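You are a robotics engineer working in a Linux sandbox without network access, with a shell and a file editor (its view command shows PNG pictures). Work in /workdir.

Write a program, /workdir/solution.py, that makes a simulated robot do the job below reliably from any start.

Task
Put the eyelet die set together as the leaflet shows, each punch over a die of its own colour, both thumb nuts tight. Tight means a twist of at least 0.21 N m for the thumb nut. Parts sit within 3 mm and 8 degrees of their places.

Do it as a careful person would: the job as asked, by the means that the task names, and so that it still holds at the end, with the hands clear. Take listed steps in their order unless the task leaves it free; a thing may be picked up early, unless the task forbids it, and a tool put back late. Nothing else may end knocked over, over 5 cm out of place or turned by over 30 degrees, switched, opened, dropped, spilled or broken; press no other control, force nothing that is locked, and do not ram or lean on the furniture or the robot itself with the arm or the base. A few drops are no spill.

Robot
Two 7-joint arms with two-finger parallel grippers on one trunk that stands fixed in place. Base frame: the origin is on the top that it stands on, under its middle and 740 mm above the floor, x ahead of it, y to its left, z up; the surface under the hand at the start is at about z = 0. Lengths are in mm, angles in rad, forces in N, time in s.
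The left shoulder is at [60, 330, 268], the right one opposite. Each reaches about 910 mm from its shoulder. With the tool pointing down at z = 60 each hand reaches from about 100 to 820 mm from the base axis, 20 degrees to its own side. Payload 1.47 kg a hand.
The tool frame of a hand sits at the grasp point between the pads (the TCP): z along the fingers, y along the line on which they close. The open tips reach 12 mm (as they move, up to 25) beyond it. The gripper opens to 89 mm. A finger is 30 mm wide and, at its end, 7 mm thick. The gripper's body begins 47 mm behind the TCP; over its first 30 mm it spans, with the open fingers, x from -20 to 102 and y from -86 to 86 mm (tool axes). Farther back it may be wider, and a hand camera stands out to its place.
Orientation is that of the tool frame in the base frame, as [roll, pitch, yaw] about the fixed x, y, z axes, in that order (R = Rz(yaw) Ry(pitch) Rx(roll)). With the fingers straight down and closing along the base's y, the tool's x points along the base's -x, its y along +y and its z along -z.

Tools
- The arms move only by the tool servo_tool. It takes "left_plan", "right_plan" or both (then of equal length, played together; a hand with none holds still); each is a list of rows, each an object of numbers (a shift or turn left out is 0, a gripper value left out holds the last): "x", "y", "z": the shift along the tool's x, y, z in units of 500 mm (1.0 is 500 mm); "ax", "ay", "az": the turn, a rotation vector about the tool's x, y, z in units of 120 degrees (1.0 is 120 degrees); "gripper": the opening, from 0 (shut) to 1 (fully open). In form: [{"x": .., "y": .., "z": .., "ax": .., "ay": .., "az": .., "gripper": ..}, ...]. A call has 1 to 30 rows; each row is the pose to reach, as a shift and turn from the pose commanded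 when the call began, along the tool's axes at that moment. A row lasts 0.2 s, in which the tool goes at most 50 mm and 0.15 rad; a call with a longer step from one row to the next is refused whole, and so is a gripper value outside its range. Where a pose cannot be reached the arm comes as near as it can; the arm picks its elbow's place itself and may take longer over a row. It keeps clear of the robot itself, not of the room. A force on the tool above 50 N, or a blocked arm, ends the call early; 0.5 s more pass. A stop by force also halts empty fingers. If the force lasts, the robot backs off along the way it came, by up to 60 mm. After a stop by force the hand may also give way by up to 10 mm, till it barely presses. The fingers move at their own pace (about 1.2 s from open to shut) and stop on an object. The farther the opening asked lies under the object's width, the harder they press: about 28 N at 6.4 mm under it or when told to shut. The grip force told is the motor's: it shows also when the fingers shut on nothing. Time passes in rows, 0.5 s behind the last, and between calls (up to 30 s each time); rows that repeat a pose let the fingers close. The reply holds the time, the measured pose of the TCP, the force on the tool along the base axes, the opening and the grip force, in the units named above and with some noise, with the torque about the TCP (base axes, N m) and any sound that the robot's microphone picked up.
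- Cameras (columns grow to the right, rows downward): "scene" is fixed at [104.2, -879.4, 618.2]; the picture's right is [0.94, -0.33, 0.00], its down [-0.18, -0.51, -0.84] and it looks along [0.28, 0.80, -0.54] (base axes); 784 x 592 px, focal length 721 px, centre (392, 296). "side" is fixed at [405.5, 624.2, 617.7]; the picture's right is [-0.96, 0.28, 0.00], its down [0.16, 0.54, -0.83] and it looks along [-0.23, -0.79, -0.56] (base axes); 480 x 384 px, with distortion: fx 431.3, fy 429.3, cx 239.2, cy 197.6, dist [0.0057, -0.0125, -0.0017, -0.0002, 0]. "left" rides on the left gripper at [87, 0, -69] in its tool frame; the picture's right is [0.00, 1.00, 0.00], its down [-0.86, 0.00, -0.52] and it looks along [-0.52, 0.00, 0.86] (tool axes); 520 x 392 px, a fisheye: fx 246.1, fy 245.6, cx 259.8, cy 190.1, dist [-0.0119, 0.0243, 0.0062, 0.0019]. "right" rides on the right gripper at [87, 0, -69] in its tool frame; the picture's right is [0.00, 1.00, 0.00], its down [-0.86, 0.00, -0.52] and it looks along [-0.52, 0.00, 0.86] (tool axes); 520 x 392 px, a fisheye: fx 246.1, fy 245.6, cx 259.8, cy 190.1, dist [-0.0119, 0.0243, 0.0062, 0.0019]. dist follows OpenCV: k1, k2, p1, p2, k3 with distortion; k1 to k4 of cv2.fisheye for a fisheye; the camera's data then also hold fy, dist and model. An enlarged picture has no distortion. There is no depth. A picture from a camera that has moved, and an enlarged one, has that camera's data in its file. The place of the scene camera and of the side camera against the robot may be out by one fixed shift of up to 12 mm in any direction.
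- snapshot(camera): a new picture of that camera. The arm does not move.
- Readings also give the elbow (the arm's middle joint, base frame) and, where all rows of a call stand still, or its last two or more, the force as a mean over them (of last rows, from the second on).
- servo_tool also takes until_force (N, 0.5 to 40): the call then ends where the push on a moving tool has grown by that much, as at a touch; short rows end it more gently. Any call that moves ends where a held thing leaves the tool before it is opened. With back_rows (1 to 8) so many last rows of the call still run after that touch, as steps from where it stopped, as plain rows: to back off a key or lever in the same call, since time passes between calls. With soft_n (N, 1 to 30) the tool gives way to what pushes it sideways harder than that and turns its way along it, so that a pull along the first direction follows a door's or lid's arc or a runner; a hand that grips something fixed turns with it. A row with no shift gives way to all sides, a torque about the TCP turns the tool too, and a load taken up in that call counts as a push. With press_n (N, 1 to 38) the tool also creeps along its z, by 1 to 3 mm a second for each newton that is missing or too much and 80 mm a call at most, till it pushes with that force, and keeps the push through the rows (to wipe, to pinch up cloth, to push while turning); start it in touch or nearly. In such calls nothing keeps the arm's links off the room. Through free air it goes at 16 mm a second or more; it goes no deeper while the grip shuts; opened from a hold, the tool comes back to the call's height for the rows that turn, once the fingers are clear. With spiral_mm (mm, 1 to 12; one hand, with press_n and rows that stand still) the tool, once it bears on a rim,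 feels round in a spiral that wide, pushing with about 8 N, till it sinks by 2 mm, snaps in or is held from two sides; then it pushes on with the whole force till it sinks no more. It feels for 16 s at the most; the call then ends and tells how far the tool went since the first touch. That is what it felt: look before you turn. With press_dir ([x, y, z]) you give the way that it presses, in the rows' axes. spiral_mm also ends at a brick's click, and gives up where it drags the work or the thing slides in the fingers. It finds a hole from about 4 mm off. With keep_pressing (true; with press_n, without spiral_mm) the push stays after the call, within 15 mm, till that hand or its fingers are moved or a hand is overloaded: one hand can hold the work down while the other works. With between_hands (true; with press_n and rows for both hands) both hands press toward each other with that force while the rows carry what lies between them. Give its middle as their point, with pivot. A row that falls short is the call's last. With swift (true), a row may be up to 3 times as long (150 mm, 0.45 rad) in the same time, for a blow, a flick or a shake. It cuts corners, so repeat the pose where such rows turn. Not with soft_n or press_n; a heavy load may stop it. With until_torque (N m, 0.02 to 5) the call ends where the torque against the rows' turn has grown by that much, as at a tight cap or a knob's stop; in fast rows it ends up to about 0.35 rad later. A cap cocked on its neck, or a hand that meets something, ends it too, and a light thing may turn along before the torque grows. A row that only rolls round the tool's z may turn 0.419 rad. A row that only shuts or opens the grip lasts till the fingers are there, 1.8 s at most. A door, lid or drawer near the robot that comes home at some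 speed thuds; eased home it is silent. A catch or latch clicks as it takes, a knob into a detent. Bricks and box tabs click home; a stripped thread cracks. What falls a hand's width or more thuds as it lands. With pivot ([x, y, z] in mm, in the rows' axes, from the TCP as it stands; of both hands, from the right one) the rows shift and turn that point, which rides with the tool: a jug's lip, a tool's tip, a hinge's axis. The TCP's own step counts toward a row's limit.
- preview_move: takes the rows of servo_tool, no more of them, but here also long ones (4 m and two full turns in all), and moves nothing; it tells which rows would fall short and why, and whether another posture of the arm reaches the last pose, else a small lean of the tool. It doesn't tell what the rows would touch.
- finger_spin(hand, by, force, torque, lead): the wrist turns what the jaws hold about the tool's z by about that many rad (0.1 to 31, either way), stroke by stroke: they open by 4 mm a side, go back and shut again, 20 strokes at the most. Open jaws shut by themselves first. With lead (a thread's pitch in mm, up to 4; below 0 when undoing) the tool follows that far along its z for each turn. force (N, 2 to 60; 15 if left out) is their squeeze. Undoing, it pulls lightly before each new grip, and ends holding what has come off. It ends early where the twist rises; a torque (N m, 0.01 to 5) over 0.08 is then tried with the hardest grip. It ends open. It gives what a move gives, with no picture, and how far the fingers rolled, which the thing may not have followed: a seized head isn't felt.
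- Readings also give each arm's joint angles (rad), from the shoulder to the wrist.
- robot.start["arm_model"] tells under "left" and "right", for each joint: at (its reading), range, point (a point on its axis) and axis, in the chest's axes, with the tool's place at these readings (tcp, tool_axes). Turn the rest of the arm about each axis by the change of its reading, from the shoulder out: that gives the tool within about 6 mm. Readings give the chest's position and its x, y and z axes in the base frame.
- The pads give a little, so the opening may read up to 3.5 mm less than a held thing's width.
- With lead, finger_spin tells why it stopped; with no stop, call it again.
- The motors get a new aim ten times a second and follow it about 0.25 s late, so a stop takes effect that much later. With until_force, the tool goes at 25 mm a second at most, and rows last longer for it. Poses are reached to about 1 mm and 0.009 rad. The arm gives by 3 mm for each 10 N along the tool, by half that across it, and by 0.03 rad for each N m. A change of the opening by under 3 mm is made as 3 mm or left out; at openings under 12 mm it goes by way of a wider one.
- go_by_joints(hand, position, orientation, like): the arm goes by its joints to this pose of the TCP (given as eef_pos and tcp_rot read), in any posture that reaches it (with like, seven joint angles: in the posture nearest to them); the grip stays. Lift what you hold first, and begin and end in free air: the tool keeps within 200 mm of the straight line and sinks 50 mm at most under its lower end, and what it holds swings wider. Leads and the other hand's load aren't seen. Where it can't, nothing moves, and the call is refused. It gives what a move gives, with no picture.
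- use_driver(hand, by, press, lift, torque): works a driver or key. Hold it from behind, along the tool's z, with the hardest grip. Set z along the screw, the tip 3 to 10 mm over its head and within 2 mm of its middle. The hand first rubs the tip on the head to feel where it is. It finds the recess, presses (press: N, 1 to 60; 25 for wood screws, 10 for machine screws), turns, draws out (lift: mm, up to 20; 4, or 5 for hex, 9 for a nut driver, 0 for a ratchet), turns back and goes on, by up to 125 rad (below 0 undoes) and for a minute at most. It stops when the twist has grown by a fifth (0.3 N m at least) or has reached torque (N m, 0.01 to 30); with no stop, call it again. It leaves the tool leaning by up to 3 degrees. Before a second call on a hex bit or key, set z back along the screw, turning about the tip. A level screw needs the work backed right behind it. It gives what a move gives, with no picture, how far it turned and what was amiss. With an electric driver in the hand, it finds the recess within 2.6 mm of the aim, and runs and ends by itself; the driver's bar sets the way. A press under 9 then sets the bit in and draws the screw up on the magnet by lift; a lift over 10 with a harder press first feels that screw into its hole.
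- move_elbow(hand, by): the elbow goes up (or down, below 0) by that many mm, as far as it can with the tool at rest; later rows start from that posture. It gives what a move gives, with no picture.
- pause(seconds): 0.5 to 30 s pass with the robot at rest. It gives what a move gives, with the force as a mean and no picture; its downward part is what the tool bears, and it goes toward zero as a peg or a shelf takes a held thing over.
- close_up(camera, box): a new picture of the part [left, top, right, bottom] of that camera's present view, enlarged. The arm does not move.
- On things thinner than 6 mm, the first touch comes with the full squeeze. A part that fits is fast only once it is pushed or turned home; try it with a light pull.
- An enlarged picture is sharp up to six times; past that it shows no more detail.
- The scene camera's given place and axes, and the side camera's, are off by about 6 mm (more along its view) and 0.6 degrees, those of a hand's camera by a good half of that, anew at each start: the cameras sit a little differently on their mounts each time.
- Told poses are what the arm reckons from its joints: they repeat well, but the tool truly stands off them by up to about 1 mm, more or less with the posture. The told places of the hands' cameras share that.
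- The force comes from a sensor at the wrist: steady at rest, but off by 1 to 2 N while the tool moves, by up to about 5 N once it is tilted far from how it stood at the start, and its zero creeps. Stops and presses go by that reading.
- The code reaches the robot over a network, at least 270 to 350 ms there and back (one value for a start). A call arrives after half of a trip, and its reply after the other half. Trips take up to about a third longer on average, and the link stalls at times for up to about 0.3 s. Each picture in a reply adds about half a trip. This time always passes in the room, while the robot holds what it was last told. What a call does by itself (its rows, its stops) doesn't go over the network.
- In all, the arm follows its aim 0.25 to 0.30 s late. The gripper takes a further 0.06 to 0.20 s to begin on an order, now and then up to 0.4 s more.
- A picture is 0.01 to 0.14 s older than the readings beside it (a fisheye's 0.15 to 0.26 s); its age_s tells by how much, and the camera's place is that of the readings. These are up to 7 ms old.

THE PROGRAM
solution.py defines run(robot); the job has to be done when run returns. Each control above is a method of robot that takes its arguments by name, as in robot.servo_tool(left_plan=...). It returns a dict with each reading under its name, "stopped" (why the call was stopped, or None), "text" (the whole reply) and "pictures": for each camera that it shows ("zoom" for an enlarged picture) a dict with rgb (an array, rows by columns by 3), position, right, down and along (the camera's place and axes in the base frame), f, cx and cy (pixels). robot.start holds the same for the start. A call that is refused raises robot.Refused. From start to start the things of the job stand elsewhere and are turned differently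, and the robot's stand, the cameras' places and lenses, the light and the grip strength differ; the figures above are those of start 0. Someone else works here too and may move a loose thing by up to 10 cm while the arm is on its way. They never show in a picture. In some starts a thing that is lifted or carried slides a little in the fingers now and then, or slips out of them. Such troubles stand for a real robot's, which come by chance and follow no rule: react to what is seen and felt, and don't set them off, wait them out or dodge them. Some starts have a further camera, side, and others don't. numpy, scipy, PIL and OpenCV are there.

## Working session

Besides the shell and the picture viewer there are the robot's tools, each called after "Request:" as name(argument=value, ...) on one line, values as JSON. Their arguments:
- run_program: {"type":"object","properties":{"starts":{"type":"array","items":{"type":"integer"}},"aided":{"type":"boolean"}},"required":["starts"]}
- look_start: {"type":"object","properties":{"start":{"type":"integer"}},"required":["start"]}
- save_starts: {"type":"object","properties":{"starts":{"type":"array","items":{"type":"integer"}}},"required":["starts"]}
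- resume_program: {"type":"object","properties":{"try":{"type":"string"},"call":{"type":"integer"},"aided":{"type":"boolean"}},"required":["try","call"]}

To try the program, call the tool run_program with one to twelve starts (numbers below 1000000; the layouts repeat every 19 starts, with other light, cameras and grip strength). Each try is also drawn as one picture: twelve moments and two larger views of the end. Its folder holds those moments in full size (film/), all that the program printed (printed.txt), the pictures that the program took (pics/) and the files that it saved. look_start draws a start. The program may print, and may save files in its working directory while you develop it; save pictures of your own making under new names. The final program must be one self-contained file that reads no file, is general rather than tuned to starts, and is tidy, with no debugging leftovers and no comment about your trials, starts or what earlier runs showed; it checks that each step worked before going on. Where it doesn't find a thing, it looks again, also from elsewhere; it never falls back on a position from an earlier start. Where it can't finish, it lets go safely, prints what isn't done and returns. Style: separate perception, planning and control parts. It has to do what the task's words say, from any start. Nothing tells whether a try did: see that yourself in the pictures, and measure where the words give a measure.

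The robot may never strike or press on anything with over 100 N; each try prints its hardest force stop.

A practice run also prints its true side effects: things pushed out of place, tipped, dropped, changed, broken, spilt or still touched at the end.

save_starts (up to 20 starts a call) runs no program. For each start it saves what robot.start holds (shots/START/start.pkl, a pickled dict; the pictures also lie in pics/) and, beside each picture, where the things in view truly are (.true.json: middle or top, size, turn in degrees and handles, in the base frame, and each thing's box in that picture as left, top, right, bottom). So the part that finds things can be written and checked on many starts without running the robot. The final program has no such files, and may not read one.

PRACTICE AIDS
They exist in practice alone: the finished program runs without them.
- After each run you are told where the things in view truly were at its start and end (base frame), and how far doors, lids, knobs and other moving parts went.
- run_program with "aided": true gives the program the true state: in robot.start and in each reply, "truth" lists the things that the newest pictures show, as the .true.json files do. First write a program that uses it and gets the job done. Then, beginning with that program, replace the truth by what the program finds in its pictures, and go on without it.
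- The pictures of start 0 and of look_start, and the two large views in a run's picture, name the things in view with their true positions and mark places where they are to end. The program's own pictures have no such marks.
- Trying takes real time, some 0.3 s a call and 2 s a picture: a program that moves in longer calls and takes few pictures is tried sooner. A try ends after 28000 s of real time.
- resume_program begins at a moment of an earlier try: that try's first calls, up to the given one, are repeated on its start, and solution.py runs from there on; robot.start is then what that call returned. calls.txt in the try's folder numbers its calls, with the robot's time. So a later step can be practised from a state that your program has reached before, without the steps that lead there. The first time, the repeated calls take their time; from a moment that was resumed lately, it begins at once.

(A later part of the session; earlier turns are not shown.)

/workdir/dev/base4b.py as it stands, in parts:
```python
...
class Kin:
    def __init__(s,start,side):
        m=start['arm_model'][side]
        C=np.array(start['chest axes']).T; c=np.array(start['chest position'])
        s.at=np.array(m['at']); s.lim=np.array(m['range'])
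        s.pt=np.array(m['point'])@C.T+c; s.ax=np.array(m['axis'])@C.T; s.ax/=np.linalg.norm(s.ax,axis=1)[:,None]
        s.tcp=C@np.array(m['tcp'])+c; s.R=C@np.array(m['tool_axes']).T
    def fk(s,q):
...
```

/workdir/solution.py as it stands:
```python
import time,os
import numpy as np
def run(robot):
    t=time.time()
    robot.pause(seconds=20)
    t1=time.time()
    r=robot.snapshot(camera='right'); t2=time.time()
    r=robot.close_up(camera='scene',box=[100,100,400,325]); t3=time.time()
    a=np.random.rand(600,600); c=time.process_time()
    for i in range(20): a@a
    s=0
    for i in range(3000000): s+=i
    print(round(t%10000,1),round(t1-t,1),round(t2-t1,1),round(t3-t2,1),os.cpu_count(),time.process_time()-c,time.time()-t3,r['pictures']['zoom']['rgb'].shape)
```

View /workdir/view/m.png

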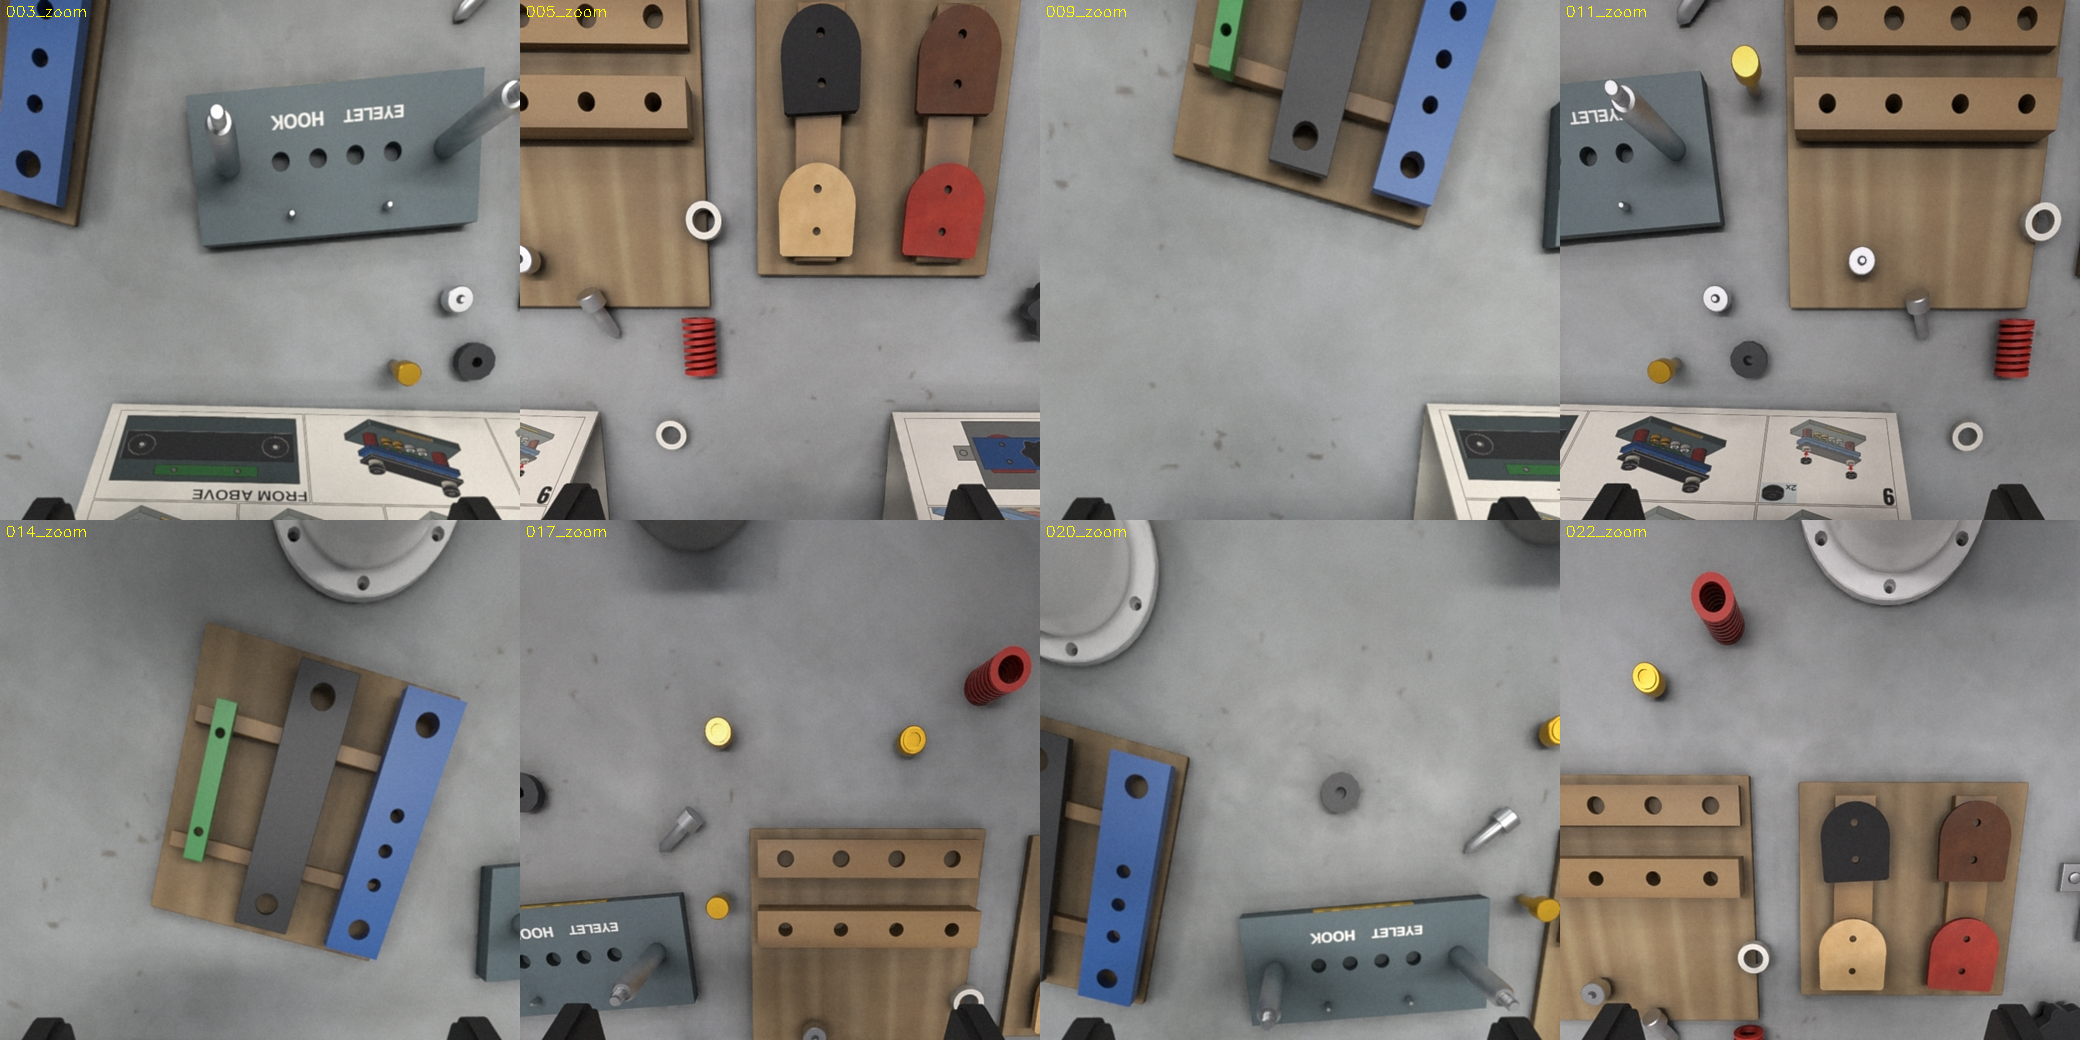

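```bash
mkdir -p /workdir/src; cd /workdir; cat > src/00_head.py <<'E'
"""Put the eyelet die set together as its leaflet shows.

The hand cameras survey the bench, and every thing is found by laying a model of its edges over
several pictures.  Each part is then looked at closely, taken with a grasp that is clear of its
neighbours both where it lies and where it goes, set in under a light force guard and checked.
A part that cannot go straight in is first laid down in a better way, and one that is lost is
looked for again.

Sections: geometry, models, perception, planning, control, the job.
Lengths are in mm, angles in rad and forces in N; poses are 4 x 4 matrices in the base frame.
"""

import itertools
from dataclasses import dataclass, field

import cv2
import numpy as np
from scipy import ndimage
from scipy.spatial.transform import Rotation

E
cat > src/10_geometry.py <<'E'

# ======================================================================================
# Geometry
# ======================================================================================

X, Y, Z = np.eye(3)


def norm(vectors):
    return np.linalg.norm(vectors, axis=-1)


def unit(vectors):
    vectors = np.asarray(vectors, float)
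    return vectors / np.maximum(norm(vectors), 1e-9)[..., None]


def dot(a, b):
    return np.sum(a * b, axis=-1)


def pose(rotation=np.eye(3), position=(0.0, 0.0, 0.0)):
    """One pose, or a stack of poses."""
    rotation, position = np.asarray(rotation, float), np.asarray(position, float)
    result = np.zeros(np.broadcast_shapes(rotation.shape[:-2], position.shape[:-1]) + (4, 4))
    result[..., :3, :3], result[..., :3, 3], result[..., 3, 3] = rotation, position, 1.0
    return result


def shift(x=0.0, y=0.0, z=0.0):
    return pose(position=np.stack(np.broadcast_arrays(x, y, z), -1))


def turn(axis, angle):
    vectors = np.asarray(axis, float) * np.asarray(angle, float)[..., None]
    matrices = Rotation.from_rotvec(vectors.reshape(-1, 3)).as_matrix()
    return pose(matrices.reshape(vectors.shape[:-1] + (3, 3)))


def inverse(frame):
    back = np.swapaxes(frame[..., :3, :3], -1, -2)
    return pose(back, -(back @ frame[..., :3, 3:])[..., 0])


def rotate(frame, vectors):
    return np.asarray(vectors) @ np.swapaxes(frame[..., :3, :3], -1, -2)


def apply(frame, points):
    offset = frame[..., None, :3, 3] if frame.ndim > 2 else frame[:3, 3]
    return rotate(frame, points) + offset


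def rotation_vector(frame):
    vectors = Rotation.from_matrix(frame[..., :3, :3].reshape(-1, 3, 3)).as_rotvec()
    return vectors.reshape(frame.shape[:-2] + (3,))


def from_twist(twist):
    """The pose made of a shift twist[:3] and a rotation vector twist[3:]."""
    return pose(Rotation.from_rotvec(twist[3:]).as_matrix(), twist[:3])


def frame_along(axis, toward, position=(0.0, 0.0, 0.0)):
    """Poses whose z is the axis and whose x points toward the given direction as far as it can."""
    axis, toward = np.broadcast_arrays(unit(axis), np.asarray(toward, float) + [1e-6, 2e-6, 0.0])
    across = unit(np.cross(axis, toward))
    return pose(np.stack([np.cross(across, axis), across, axis], -1), position)


def direction(tilt, heading):
    tilt, heading = np.broadcast_arrays(tilt, heading)
    level = np.sin(tilt)
    return np.stack([level * np.cos(heading), level * np.sin(heading), np.cos(tilt)], -1)


def circle_angles(count):
    return np.arange(count) * (2 * np.pi / count)


def grid(*axes):
    return np.stack(np.meshgrid(*axes, indexing="ij"), -1).reshape(-1, len(axes)).astype(float)


@dataclass
class Solid:
    """A box, or a cylinder about z when the radius is given.  A floor is meant to be neared."""

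    frame: np.ndarray
    half: np.ndarray
    radius: float = 0.0
    floor: bool = False

    def moved(self, frame):
        return Solid(frame @ self.frame, self.half, self.radius, self.floor)

    def distance(self, points):
        local = (points - self.frame[:3, 3]) @ self.frame[:3, :3]
        x, y, z = (np.abs(local[..., i]) - self.half[i] for i in range(3))
        side = np.hypot(np.maximum(x, 0), np.maximum(y, 0)) + np.minimum(np.maximum(x, y), 0)
        side -= self.radius
        return np.hypot(np.maximum(side, 0), np.maximum(z, 0)) + np.minimum(np.maximum(side, z), 0)

    def corners(self):
        rim = direction(np.pi / 2, circle_angles(16)) * self.radius if self.radius else np.zeros(3)
        ends = grid([-1, 1], [-1, 1], [-1, 1]) * self.half
        return apply(self.frame, np.unique((ends[:, None] + rim).reshape(-1, 3), axis=0))

    def hides(self, eye, points, margin):
        """Whether the solid, grown by the margin, lies between the eye and each point."""
        sides = direction(np.pi / 2, circle_angles(16 if self.radius else 4))
        normals = np.vstack([sides, Z, -Z])
        reach = np.abs(normals) @ self.half + self.radius * (normals[:, 2] == 0) + margin
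        local = inverse(self.frame)
        start = apply(local, points) @ normals.T - reach
        slope = normals @ apply(local, eye) - reach - start
        crossing = -start / np.where(np.abs(slope) < 1e-9, 1e-9, slope)
        enter = np.where(slope < -1e-9, crossing, 0).max(-1)
        leave = np.where(slope < -1e-9, 1, crossing).min(-1)
        return np.maximum(enter, 0) < np.minimum(leave, 1)


def box(x, y, z, floor=False):
    """A box from its (low, high) spans."""
    spans = np.array([x, y, z], float)
    return Solid(pose(position=spans.mean(1)), (spans[:, 1] - spans[:, 0]) / 2, floor=floor)


def cylinder(radius, z, x=0.0, y=0.0):
    return Solid(shift(x, y, (z[0] + z[1]) / 2), np.array([0, 0, (z[1] - z[0]) / 2]), radius)


def bar(start, end, radius):
    """A cylinder from one point to another."""
    start, end = np.asarray(start, float), np.asarray(end, float)
    frame = frame_along(end - start, [0.3, 0.5, 0.8], (start + end) / 2)
    return Solid(frame, np.array([0, 0, norm(end - start) / 2]), radius)

E
cat > src/40_kinematics.py <<'E'

class Kinematics:
    """One arm's chain.  Its third joint is kept at zero, which holds the elbow up."""

    WRIST_LENGTH = 247.0

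    def __init__(self, start, side):
        model = start["arm_model"][side]
        chest = pose(np.transpose(start["chest axes"]), start["chest position"])
        self.rest, self.limits = np.array(model["at"]), np.array(model["range"])
        self.points = apply(chest, model["point"])
        self.axes = unit(rotate(chest, model["axis"]))
        self.tool = chest @ pose(np.transpose(model["tool_axes"]), model["tcp"])
        self.shoulder = self.points[0]

    def chain(self, joints):
        """The tool's poses and the joints' points and axes for rows of joint angles."""
        frames, points, axes = pose(position=np.zeros((len(joints), 3))), [], []
        for point, axis, angles in zip(self.points, self.axes, (joints - self.rest).T):
            points.append(frames[:, :3, :3] @ point + frames[:, :3, 3])
            axes.append(frames[:, :3, :3] @ axis)
            frames = frames @ shift(*point) @ turn(axis, angles) @ shift(*-point)
        return frames @ self.tool, np.stack(points, 1), np.stack(axes, 1)

    def solve(self, targets):
        """Joint angles for a stack of tool poses, and whether each pose is well within reach."""
        wrist = targets[:, :3, 3] - self.WRIST_LENGTH * targets[:, :3, 2] - self.shoulder
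        joints = np.tile([0.0, -0.2, 0.0, 2.1, 0.0, 1.2, 0.0], (len(targets), 1))
        joints[:, 0] = np.arctan2(wrist[:, 1], wrist[:, 0]) * self.axes[0, 2]
        tools, _, axes = self.chain(joints)
        roll = (inverse(tools) @ targets)[:, :2, :2]
        angle = np.arctan2(roll[:, 1, 0] - roll[:, 0, 1], roll[:, 0, 0] + roll[:, 1, 1])
        joints[:, 6] = angle * dot(axes[:, 6], tools[:, :3, 2])
        for _ in range(16):
            tools, points, axes = self.chain(joints)
            error = np.hstack([(targets - tools)[:, :3, 3] / 300,
                               rotation_vector(targets @ inverse(tools))])
            if np.abs(error).max() < 1e-4:
                break
            jacobian = np.concatenate([np.cross(axes, tools[:, None, :3, 3] - points) / 300, axes], 2)
            jacobian[:, 2] = 0
            gram = np.swapaxes(jacobian, 1, 2) @ jacobian + 1e-3 * np.eye(6)
            step = (jacobian @ np.linalg.solve(gram, error[..., None]))[..., 0]
            joints += step / np.maximum(1, np.abs(step).max(1, keepdims=True) / 0.5)
        joints[:, 6] = (joints[:, 6] + np.pi) % (2 * np.pi) - np.pi
        inside = (joints > self.limits[:, 0] + 0.08) & (joints < self.limits[:, 1] - 0.08)
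        regular = (joints[:, 3] > 0.6) & (np.abs(joints[:, 4]) < 1.7) & (joints[:, 5] > 0.25)
        return joints, (norm(error) < 2e-3) & inside.all(1) & regular

E
cat src/00_head.py src/10_geometry.py src/40_kinematics.py > /tmp/k.py; cat > /tmp/t.py <<'E'
exec(open('/tmp/k.py').read())
import pickle,time
s=pickle.load(open('shots/4/start.pkl','rb'))
for side in('left','right'):
    k=Kinematics(s,side)
    rng=np.random.default_rng(0); n=400
    T=shift(rng.uniform(100,550,n),rng.uniform(-400,300,n),rng.uniform(20,250,n))@turn(Z,rng.uniform(-3.14,3.14,n))@turn(X,np.pi)@turn(Y,rng.uniform(-.8,.8,n))
    t=time.time(); q,ok=k.solve(T); print(side,time.time()-t,ok.mean(),np.abs(k.chain(q)[0]-T)[ok].max())
E
python3 /tmp/t.py
cp /tmp/k.py solution.py; cat >> solution.py <<'E'
def run(robot):
    import pickle
    def goj(side,T):
        q,ok=K[side].solve(T[None])
        return robot.go_by_joints(hand=side,position=T[:3,3].tolist(),orientation=Rotation.from_matrix(T[:3,:3]).as_euler('xyz').tolist(),like=q[0].tolist())
    K={s:Kinematics(robot.start,s) for s in('left','right')}
    def P(x,y,z,yaw,tilt=0): return shift(x,y,z)@turn(Z,np.radians(yaw))@turn(X,np.pi)@turn(Y,np.radians(tilt))
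    def probe(side,T0,Ts,tag):
        rows=[]
        for T in Ts:
            D=inverse(T0)@T; w=rotation_vector(D)/(2*np.pi/3); d=D[:3,3]/500
            rows.append(dict(zip(('x','y','z','ax','ay','az'),map(float,[*d,*w]))))
        try: r=robot.preview_move(**{side+'_plan':rows})['text']
        except robot.Refused as e: r='REFUSED '+str(e)
        q,ok=K[side].solve(np.array(Ts))
        print(tag,''.join('+' if o else '-' for o in ok),r[:900].replace('\n',' | '))
    goj('left',P(260,560,300,50))
    T0=P(300,-150,190,40); goj('right',T0)
    for z in (30,190,300):
      for yaw in (0,60,150):
        probe('right',T0,[P(60+r*.5,-330+r*.866,z,60+yaw) for r in range(260,90,-10)],f'base z{z} yaw{yaw} r260..')
    for tilt in (20,35):
        probe('right',T0,[P(60+r*.5,-330+r*.866,30,60,-tilt) for r in range(260,60,-10)],f'base tilt{tilt}')
    for yaw in (0,90,150):
      for y in (0,60,-60):
        probe('right',T0,[P(x,y,30,yaw) for x in range(220,20,-10)],f'mast yaw{yaw} y{y} x220..')
    for z in (30,190):
      for x in (130,190,300):
        probe('right',T0,[P(x,y,z,70) for y in range(50,380,20)],f'left x{x} z{z} y50+20')
E
```

```text
left 0.0380098819732666 0.74 1.1103167943948833e-06
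right 0.037215232849121094 0.8125 5.000003640651446e-05
```

Request:
run_program(starts=[4])

```text
start 4: the program ran to its end; ended at 17 s after 28 calls; force stops 0; side effects: none; picture: runs/018_start4/film.png
truly, at the start (base frame, mm): die shoe middle [321.0, -100.0, 60.0], turned -90.0 degrees; eyelet die middle [500.0, 9.0, 13.0], turned -159.0 degrees; eyelet punch middle [192.0, 255.0, 7.0], turned 28.0 degrees; eyelet die middle [189.0, 86.0, 13.0], turned -23.0 degrees; eyelet punch middle [257.0, 23.0, 12.0], turned 21.0 degrees; hook die middle [231.0, -90.0, 11.0], turned 38.0 degrees; hook punch middle [419.0, 55.0, 31.0], turned 118.0 degrees; hook die middle [450.0, -13.0, 11.0], turned 29.0 degrees; hook punch middle [67.0, 71.0, 22.0], turned -141.0 degrees; die spring middle [447.0, -61.0, 22.0], turned -125.0 degrees; nylon collar middle [167.0, -161.0, 5.0], turned 18.0 degrees; die spring middle [138.0, 53.0, 22.0], turned 97.0 degrees; nylon collar middle [509.0, 234.0, 5.0], turned 122.0 degrees; punch holder middle [268.0, -301.0, 28.0], turned 171.0 degrees; striker plate middle [256.0, -374.0, 25.0], turned 171.0 degrees; edge fence middle [246.0, -436.0, 29.0], turned 171.0 degrees
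truly, at the end (base frame, mm): die shoe middle [321.0, -100.0, 60.0], turned -90.0 degrees; eyelet die middle [500.0, 9.0, 13.0], turned -159.0 degrees; eyelet punch middle [192.0, 255.0, 7.0], turned 28.0 degrees; eyelet die middle [189.0, 86.0, 13.0], turned -23.0 degrees; eyelet punch middle [257.0, 23.0, 12.0], turned 21.0 degrees; hook die middle [231.0, -90.0, 11.0], turned 38.0 degrees; hook punch middle [419.0, 55.0, 31.0], turned 118.0 degrees; hook die middle [450.0, -13.0, 11.0], turned 29.0 degrees; hook punch middle [67.0, 71.0, 22.0], turned -141.0 degrees; die spring middle [447.0, -61.0, 22.0], turned -125.0 degrees; nylon collar middle [167.0, -161.0, 5.0], turned 18.0 degrees; die spring middle [138.0, 53.0, 22.0], turned 97.0 degrees; nylon collar middle [509.0, 234.0, 5.0], turned 122.0 degrees; punch holder middle [268.0, -301.0, 28.0], turned 171.0 degrees; striker plate middle [256.0, -374.0, 25.0], turned 171.0 degrees; edge fence middle [246.0, -436.0, 29.0], turned 171.0 degrees
, 20 (row 16: the arm would meet the robot's body; short by 11.0 mm and 0.0 rad; no clear posture reaches the last pose from here)
mast yaw90 y-60 x220.. ++++++++++++++++++++ right hand would fall short: row 16, 17, 18, 19, 20 (row 16: the arm would meet the robot's body; short by 11.0 mm and 0.0 rad; no clear posture reaches the last pose from here)
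mast yaw150 y0 x220.. ++++++++++++++++++++ right hand would fall short: row 16, 17, 18, 19, 20 (row 16: the arm would meet the robot's body; short by 10.0 mm and 0.0 rad; no clear posture reaches the last pose from here)
mast yaw150 y60 x220.. ++++++++++++++++++++ right hand would fall short: row 15, 16, 17, 18, 19, 20 (row 15: the arm would meet the robot's body; short by 9.0 mm and 0.0 rad; no clear posture reaches the last pose from here)
mast yaw150 y-60 x220.. ++++++++++++++++++++ right hand would fall short: row 12, 13, 14, 15, 16, 17, 18, 19, 20 (row 12: the arm would meet the robot's body; short by 5.0 mm and 0.0 rad; no clear posture reaches the last pose from here)
left x130 z30 y50+20 +++++++++++++++++ right hand would fall short: row 7, 8, 9, 10, 11, 12, 13, 14, 15, 16, 17 (row 7: the arm would meet the other arm; short by 5.0 mm and 0.0 rad; no clear posture reaches the last pose from here)
left x190 z30 y50+20 +++++++++++++++++ right hand would fall short: row 10, 11, 12, 13, 14, 15, 16, 17 (row 10: the arm would meet the other arm; short by 23.0 mm and 0.0 rad; no clear posture reaches the last pose from here)
left x300 z30 y50+20 ++++++++++++++++- right hand would fall short: row 17 (row 17: the arm is stretched; short by 16.0 mm and 0.0 rad; no clear posture reaches the last pose from here; it does with the tool turned by [0.244, -0.087, 0.0] rad about the base axes)
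left x130 z190 y50+20 ++++++++++++++++- right hand would fall short: row 5, 6, 7, 8, 9, 10, 11, 12, 13, 14, 15, 16, 17 (row 5: the arm would meet the other arm; short by 10.0 mm and 0.0 rad; no clear posture reaches the last pose from here)
left x190 z190 y50+20 ++++++++++++++++- right hand would fall short: row 8, 9, 10, 11, 12, 13, 14, 15, 16, 17 (row 8: the arm would meet the other arm; short by 9.0 mm and 0.0 rad; no clear posture reaches the last pose from here)
left x300 z190 y50+20 ++++++++++++++--- right hand would fall short: row 16, 17 (row 16: the arm is stretched; short by 20.0 mm and 0.0 rad; no clear posture reaches the last pose from here; it does with the tool turned by [0.471, 0.227, 0.0] rad about the base axes)
```

```bash
cd /workdir; cut -c1-420 runs/018_start4/printed.txt
```

```text
base z30 yaw0 r260.. +++-------------- right hand would fall short: row 10, 11, 12, 13, 14, 15, 16, 17 (row 10: joint 4 at its end (1 is at the shoulder); short by 10.0 mm and 0.0 rad; no clear posture reaches the last pose from here; it does with the tool turned by [-0.506, -0.14, 0.0] rad about the base axes)
base z30 yaw60 r260.. +++-------------- right hand would fall short: row 10, 11, 12, 13, 14, 15, 16, 17 (row 10: joint 4 at its end (1 is at the shoulder); short by 10.0 mm and 0.0 rad; no clear posture reaches the last pose from here)
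base z30 yaw150 r260.. +++-------------- right hand would fall short: row 10, 11, 12, 13, 14, 15, 16, 17 (row 10: joint 4 at its end (1 is at the shoulder); short by 10.0 mm and 0.0 rad; no clear posture reaches the last pose from here)
base z190 yaw0 r260.. +++++++++++++++++ right hand would fall short: row 15, 16, 17 (row 15: the arm would meet the robot's body; short by 5.0 mm and 0.0 rad; no clear posture reaches the last pose from here; it does with the tool turned by [-0.227, 0.14, 0.0] rad about the base axes)
base z190 yaw60 r260.. +++++++++++++++++ right hand would fall short: row 14, 15, 16, 17 (row 14: the arm would meet the robot's body; short by 10.0 mm and 0.0 rad; no clear posture reaches the last pose from here)
base z190 yaw150 r260.. +++++++++++++++++ right hand would fall short: row 13, 14, 15, 16, 17 (row 13: the arm would meet the robot's body; short by 10.0 mm and 0.0 rad; no clear posture reaches the last pose from here; it does with the tool turned by [-0.506, 0.14, 0.0] rad about the base axes)
base z300 yaw0 r260.. +++++++++++++++++ every row is in reach
base z300 yaw60 r260.. +++++++++++++++++ right hand would fall short: row 17 (row 17: the arm would meet the robot's body; short by 12.0 mm and 0.0 rad; no clear posture reaches the last pose from here; it does with the tool turned by [-0.262, 0.454, 0.0] rad about the base axes)
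base z300 yaw150 r260.. +++++++++++++++++ every row is in reach
base tilt20 ++++++++++++-------- right hand would fall short: row 19, 20 (row 19: the arm would meet the robot's body; short by 9.0 mm and 0.0 rad; no clear posture reaches the last pose from here)
base tilt35 +++++++++++++++++++- right hand would fall short: row 19, 20 (row 19: the arm would meet the robot's body; short by 5.0 mm and 0.0 rad; no clear posture reaches the last pose from here)
mast yaw0 y0 x220.. ++++++++++++++++++++ right hand would fall short: row 17, 18, 19, 20 (row 17: the arm would meet the robot's body; short by 12.0 mm and 0.0 rad; no clear posture reaches the last pose from here)
mast yaw0 y60 x220.. ++++++++++++++++++++ right hand would fall short: row 17, 18, 19, 20 (row 17: the arm would meet the robot's body; short by 9.0 mm and 0.0 rad; no clear posture reaches the last pose from here)
mast yaw0 y-60 x220.. ++++++++++++++++++++ right hand would fall short: row 17, 18, 19, 20 (row 17: the arm would meet the robot's body; short by 9.0 mm and 0.0 rad; no clear posture reaches the last pose from here)
mast yaw90 y0 x220.. ++++++++++++++++++++ right hand would fall short: row 12, 13, 14, 15, 16, 17, 18, 19, 20 (row 12: the arm would meet the robot's body; short by 7.0 mm and 0.0 rad; no clear posture reaches the last pose from here)
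mast yaw90 y60 x220.. ++++++++++++++++++++ right hand would fall short: row 16, 17, 18, 19, 20 (row 16: the arm would meet the robot's body; short by 11.0 mm and 0.0 rad; no clear posture reaches the last pose from here)
mast yaw90 y-60 x220.. ++++++++++++++++++++ right hand would fall short: row 16, 17, 18, 19, 20 (row 16: the arm would meet the robot's body; short by 11.0 mm and 0.0 rad; no clear posture reaches the last pose from here)
mast yaw150 y0 x220.. ++++++++++++++++++++ right hand would fall short: row 16, 17, 18, 19, 20 (row 16: the arm would meet the robot's body; short by 10.0 mm and 0.0 rad; no clear posture reaches the last pose from here)
mast yaw150 y60 x220.. ++++++++++++++++++++ right hand would fall short: row 15, 16, 17, 18, 19, 20 (row 15: the arm would meet the robot's body; short by 9.0 mm and 0.0 rad; no clear posture reaches the last pose from here)
mast yaw150 y-60 x220.. ++++++++++++++++++++ right hand would fall short: row 12, 13, 14, 15, 16, 17, 18, 19, 20 (row 12: the arm would meet the robot's body; short by 5.0 mm and 0.0 rad; no clear posture reaches the last pose from here)
left x130 z30 y50+20 +++++++++++++++++ right hand would fall short: row 7, 8, 9, 10, 11, 12, 13, 14, 15, 16, 17 (row 7: the arm would meet the other arm; short by 5.0 mm and 0.0 rad; no clear posture reaches the last pose from here)
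left x190 z30 y50+20 +++++++++++++++++ right hand would fall short: row 10, 11, 12, 13, 14, 15, 16, 17 (row 10: the arm would meet the other arm; short by 23.0 mm and 0.0 rad; no clear posture reaches the last pose from here)
left x300 z30 y50+20 ++++++++++++++++- right hand would fall short: row 17 (row 17: the arm is stretched; short by 16.0 mm and 0.0 rad; no clear posture reaches the last pose from here; it does with the tool turned by [0.244, -0.087, 0.0] rad about the base axes)
left x130 z190 y50+20 ++++++++++++++++- right hand would fall short: row 5, 6, 7, 8, 9, 10, 11, 12, 13, 14, 15, 16, 17 (row 5: the arm would meet the other arm; short by 10.0 mm and 0.0 rad; no clear posture reaches the last pose from here)
left x190 z190 y50+20 ++++++++++++++++- right hand would fall short: row 8, 9, 10, 11, 12, 13, 14, 15, 16, 17 (row 8: the arm would meet the other arm; short by 9.0 mm and 0.0 rad; no clear posture reaches the last pose from here)
left x300 z190 y50+20 ++++++++++++++--- right hand would fall short: row 16, 17 (row 16: the arm is stretched; short by 20.0 mm and 0.0 rad; no clear posture reaches the last pose from here; it does with the tool turned by [0.471, 0.227, 0.0] rad about the base axes)
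```

```bash
cd /workdir && ls && ls src dev runs && cat src/00_head.py src/10_geometry.py src/40_kinematics.py
```

```text
dev
pics
runs
shots
solution.py
src
start0
view
dev:
base4.py
base4b.py
exp0.py
kin0.py
lib0.py
meas.py
mont.py

runs:
002_start0
003_start0
004_start0
005_start1
005_start15
005_start7
006_start4
007_start4
008_start4
009_start4
010_start4
011_start4
012_start4
013_start4
014_start4
015_start4
016_start4
017_start0
017_start1
017_start15
017_start2
017_start3
017_start4
017_start5
017_start7
018_start4

src:
00_head.py
10_geometry.py
40_kinematics.py
"""Put the eyelet die set together as its leaflet shows.

The hand cameras survey the bench, and every thing is found by laying a model of its edges over
several pictures.  Each part is then looked at closely, taken with a grasp that is clear of its
neighbours both where it lies and where it goes, set in under a light force guard and checked.
A part that cannot go straight in is first laid down in a better way, and one that is lost is
looked for again.

Sections: geometry, models, perception, planning, control, the job.
Lengths are in mm, angles in rad and forces in N; poses are 4 x 4 matrices in the base frame.
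"""

import itertools
from dataclasses import dataclass, field

import cv2
import numpy as np
from scipy import ndimage
from scipy.spatial.transform import Rotation


# ======================================================================================
# Geometry
# ======================================================================================

X, Y, Z = np.eye(3)


def norm(vectors):
    return np.linalg.norm(vectors, axis=-1)


def unit(vectors):
    vectors = np.asarray(vectors, float)
    return vectors / np.maximum(norm(vectors), 1e-9)[..., None]


def dot(a, b):
    return np.sum(a * b, axis=-1)


def pose(rotation=np.eye(3), position=(0.0, 0.0, 0.0)):
    """One pose, or a stack of poses."""
    rotation, position = np.asarray(rotation, float), np.asarray(position, float)
    result = np.zeros(np.broadcast_shapes(rotation.shape[:-2], position.shape[:-1]) + (4, 4))
    result[..., :3, :3], result[..., :3, 3], result[..., 3, 3] = rotation, position, 1.0
    return result


def shift(x=0.0, y=0.0, z=0.0):
    return pose(position=np.stack(np.broadcast_arrays(x, y, z), -1))


def turn(axis, angle):
    vectors = np.asarray(axis, float) * np.asarray(angle, float)[..., None]
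    matrices = Rotation.from_rotvec(vectors.reshape(-1, 3)).as_matrix()
    return pose(matrices.reshape(vectors.shape[:-1] + (3, 3)))


def inverse(frame):
    back = np.swapaxes(frame[..., :3, :3], -1, -2)
    return pose(back, -(back @ frame[..., :3, 3:])[..., 0])


def rotate(frame, vectors):
    return np.asarray(vectors) @ np.swapaxes(frame[..., :3, :3], -1, -2)


def apply(frame, points):
    offset = frame[..., None, :3, 3] if frame.ndim > 2 else frame[:3, 3]
    return rotate(frame, points) + offset


def rotation_vector(frame):
    vectors = Rotation.from_matrix(frame[..., :3, :3].reshape(-1, 3, 3)).as_rotvec()
    return vectors.reshape(frame.shape[:-2] + (3,))


def from_twist(twist):
    """The pose made of a shift twist[:3] and a rotation vector twist[3:]."""
    return pose(Rotation.from_rotvec(twist[3:]).as_matrix(), twist[:3])


def frame_along(axis, toward, position=(0.0, 0.0, 0.0)):
    """Poses whose z is the axis and whose x points toward the given direction as far as it can."""
    axis, toward = np.broadcast_arrays(unit(axis), np.asarray(toward, float) + [1e-6, 2e-6, 0.0])
    across = unit(np.cross(axis, toward))
    return pose(np.stack([np.cross(across, axis), across, axis], -1), position)


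def direction(tilt, heading):
    tilt, heading = np.broadcast_arrays(tilt, heading)
    level = np.sin(tilt)
    return np.stack([level * np.cos(heading), level * np.sin(heading), np.cos(tilt)], -1)


def circle_angles(count):
    return np.arange(count) * (2 * np.pi / count)


def grid(*axes):
    return np.stack(np.meshgrid(*axes, indexing="ij"), -1).reshape(-1, len(axes)).astype(float)


@dataclass
class Solid:
    """A box, or a cylinder about z when the radius is given.  A floor is meant to be neared."""

    frame: np.ndarray
    half: np.ndarray
    radius: float = 0.0
    floor: bool = False

    def moved(self, frame):
        return Solid(frame @ self.frame, self.half, self.radius, self.floor)

    def distance(self, points):
        local = (points - self.frame[:3, 3]) @ self.frame[:3, :3]
        x, y, z = (np.abs(local[..., i]) - self.half[i] for i in range(3))
        side = np.hypot(np.maximum(x, 0), np.maximum(y, 0)) + np.minimum(np.maximum(x, y), 0)
        side -= self.radius
        return np.hypot(np.maximum(side, 0), np.maximum(z, 0)) + np.minimum(np.maximum(side, z), 0)

    def corners(self):
        rim = direction(np.pi / 2, circle_angles(16)) * self.radius if self.radius else np.zeros(3)
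        ends = grid([-1, 1], [-1, 1], [-1, 1]) * self.half
        return apply(self.frame, np.unique((ends[:, None] + rim).reshape(-1, 3), axis=0))

    def hides(self, eye, points, margin):
        """Whether the solid, grown by the margin, lies between the eye and each point."""
        sides = direction(np.pi / 2, circle_angles(16 if self.radius else 4))
        normals = np.vstack([sides, Z, -Z])
        reach = np.abs(normals) @ self.half + self.radius * (normals[:, 2] == 0) + margin
        local = inverse(self.frame)
        start = apply(local, points) @ normals.T - reach
        slope = normals @ apply(local, eye) - reach - start
        crossing = -start / np.where(np.abs(slope) < 1e-9, 1e-9, slope)
        enter = np.where(slope < -1e-9, crossing, 0).max(-1)
        leave = np.where(slope < -1e-9, 1, crossing).min(-1)
        return np.maximum(enter, 0) < np.minimum(leave, 1)


def box(x, y, z, floor=False):
    """A box from its (low, high) spans."""
    spans = np.array([x, y, z], float)
    return Solid(pose(position=spans.mean(1)), (spans[:, 1] - spans[:, 0]) / 2, floor=floor)


def cylinder(radius, z, x=0.0, y=0.0):
    return Solid(shift(x, y, (z[0] + z[1]) / 2), np.array([0, 0, (z[1] - z[0]) / 2]), radius)


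def bar(start, end, radius):
    """A cylinder from one point to another."""
    start, end = np.asarray(start, float), np.asarray(end, float)
    frame = frame_along(end - start, [0.3, 0.5, 0.8], (start + end) / 2)
    return Solid(frame, np.array([0, 0, norm(end - start) / 2]), radius)


class Kinematics:
    """One arm's chain.  Its third joint is kept at zero, which holds the elbow up."""

    WRIST_LENGTH = 247.0

    def __init__(self, start, side):
        model = start["arm_model"][side]
        chest = pose(np.transpose(start["chest axes"]), start["chest position"])
        self.rest, self.limits = np.array(model["at"]), np.array(model["range"])
        self.points = apply(chest, model["point"])
        self.axes = unit(rotate(chest, model["axis"]))
        self.tool = chest @ pose(np.transpose(model["tool_axes"]), model["tcp"])
        self.shoulder = self.points[0]

    def chain(self, joints):
        """The tool's poses and the joints' points and axes for rows of joint angles."""
        frames, points, axes = pose(position=np.zeros((len(joints), 3))), [], []
        for point, axis, angles in zip(self.points, self.axes, (joints - self.rest).T):
            points.append(frames[:, :3, :3] @ point + frames[:, :3, 3])
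            axes.append(frames[:, :3, :3] @ axis)
            frames = frames @ shift(*point) @ turn(axis, angles) @ shift(*-point)
        return frames @ self.tool, np.stack(points, 1), np.stack(axes, 1)

    def solve(self, targets):
        """Joint angles for a stack of tool poses, and whether each pose is well within reach."""
        wrist = targets[:, :3, 3] - self.WRIST_LENGTH * targets[:, :3, 2] - self.shoulder
        joints = np.tile([0.0, -0.2, 0.0, 2.1, 0.0, 1.2, 0.0], (len(targets), 1))
        joints[:, 0] = np.arctan2(wrist[:, 1], wrist[:, 0]) * self.axes[0, 2]
        tools, _, axes = self.chain(joints)
        roll = (inverse(tools) @ targets)[:, :2, :2]
        angle = np.arctan2(roll[:, 1, 0] - roll[:, 0, 1], roll[:, 0, 0] + roll[:, 1, 1])
        joints[:, 6] = angle * dot(axes[:, 6], tools[:, :3, 2])
        for _ in range(16):
            tools, points, axes = self.chain(joints)
            error = np.hstack([(targets - tools)[:, :3, 3] / 300,
                               rotation_vector(targets @ inverse(tools))])
            if np.abs(error).max() < 1e-4:
                break
            jacobian = np.concatenate([np.cross(axes, tools[:, None, :3, 3] - points) / 300, axes], 2)
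            jacobian[:, 2] = 0
            gram = np.swapaxes(jacobian, 1, 2) @ jacobian + 1e-3 * np.eye(6)
            step = (jacobian @ np.linalg.solve(gram, error[..., None]))[..., 0]
            joints += step / np.maximum(1, np.abs(step).max(1, keepdims=True) / 0.5)
        joints[:, 6] = (joints[:, 6] + np.pi) % (2 * np.pi) - np.pi
        inside = (joints > self.limits[:, 0] + 0.08) & (joints < self.limits[:, 1] - 0.08)
        regular = (joints[:, 3] > 0.6) & (np.abs(joints[:, 4]) < 1.7) & (joints[:, 5] > 0.25)
        return joints, (norm(error) < 2e-3) & inside.all(1) & regular
```

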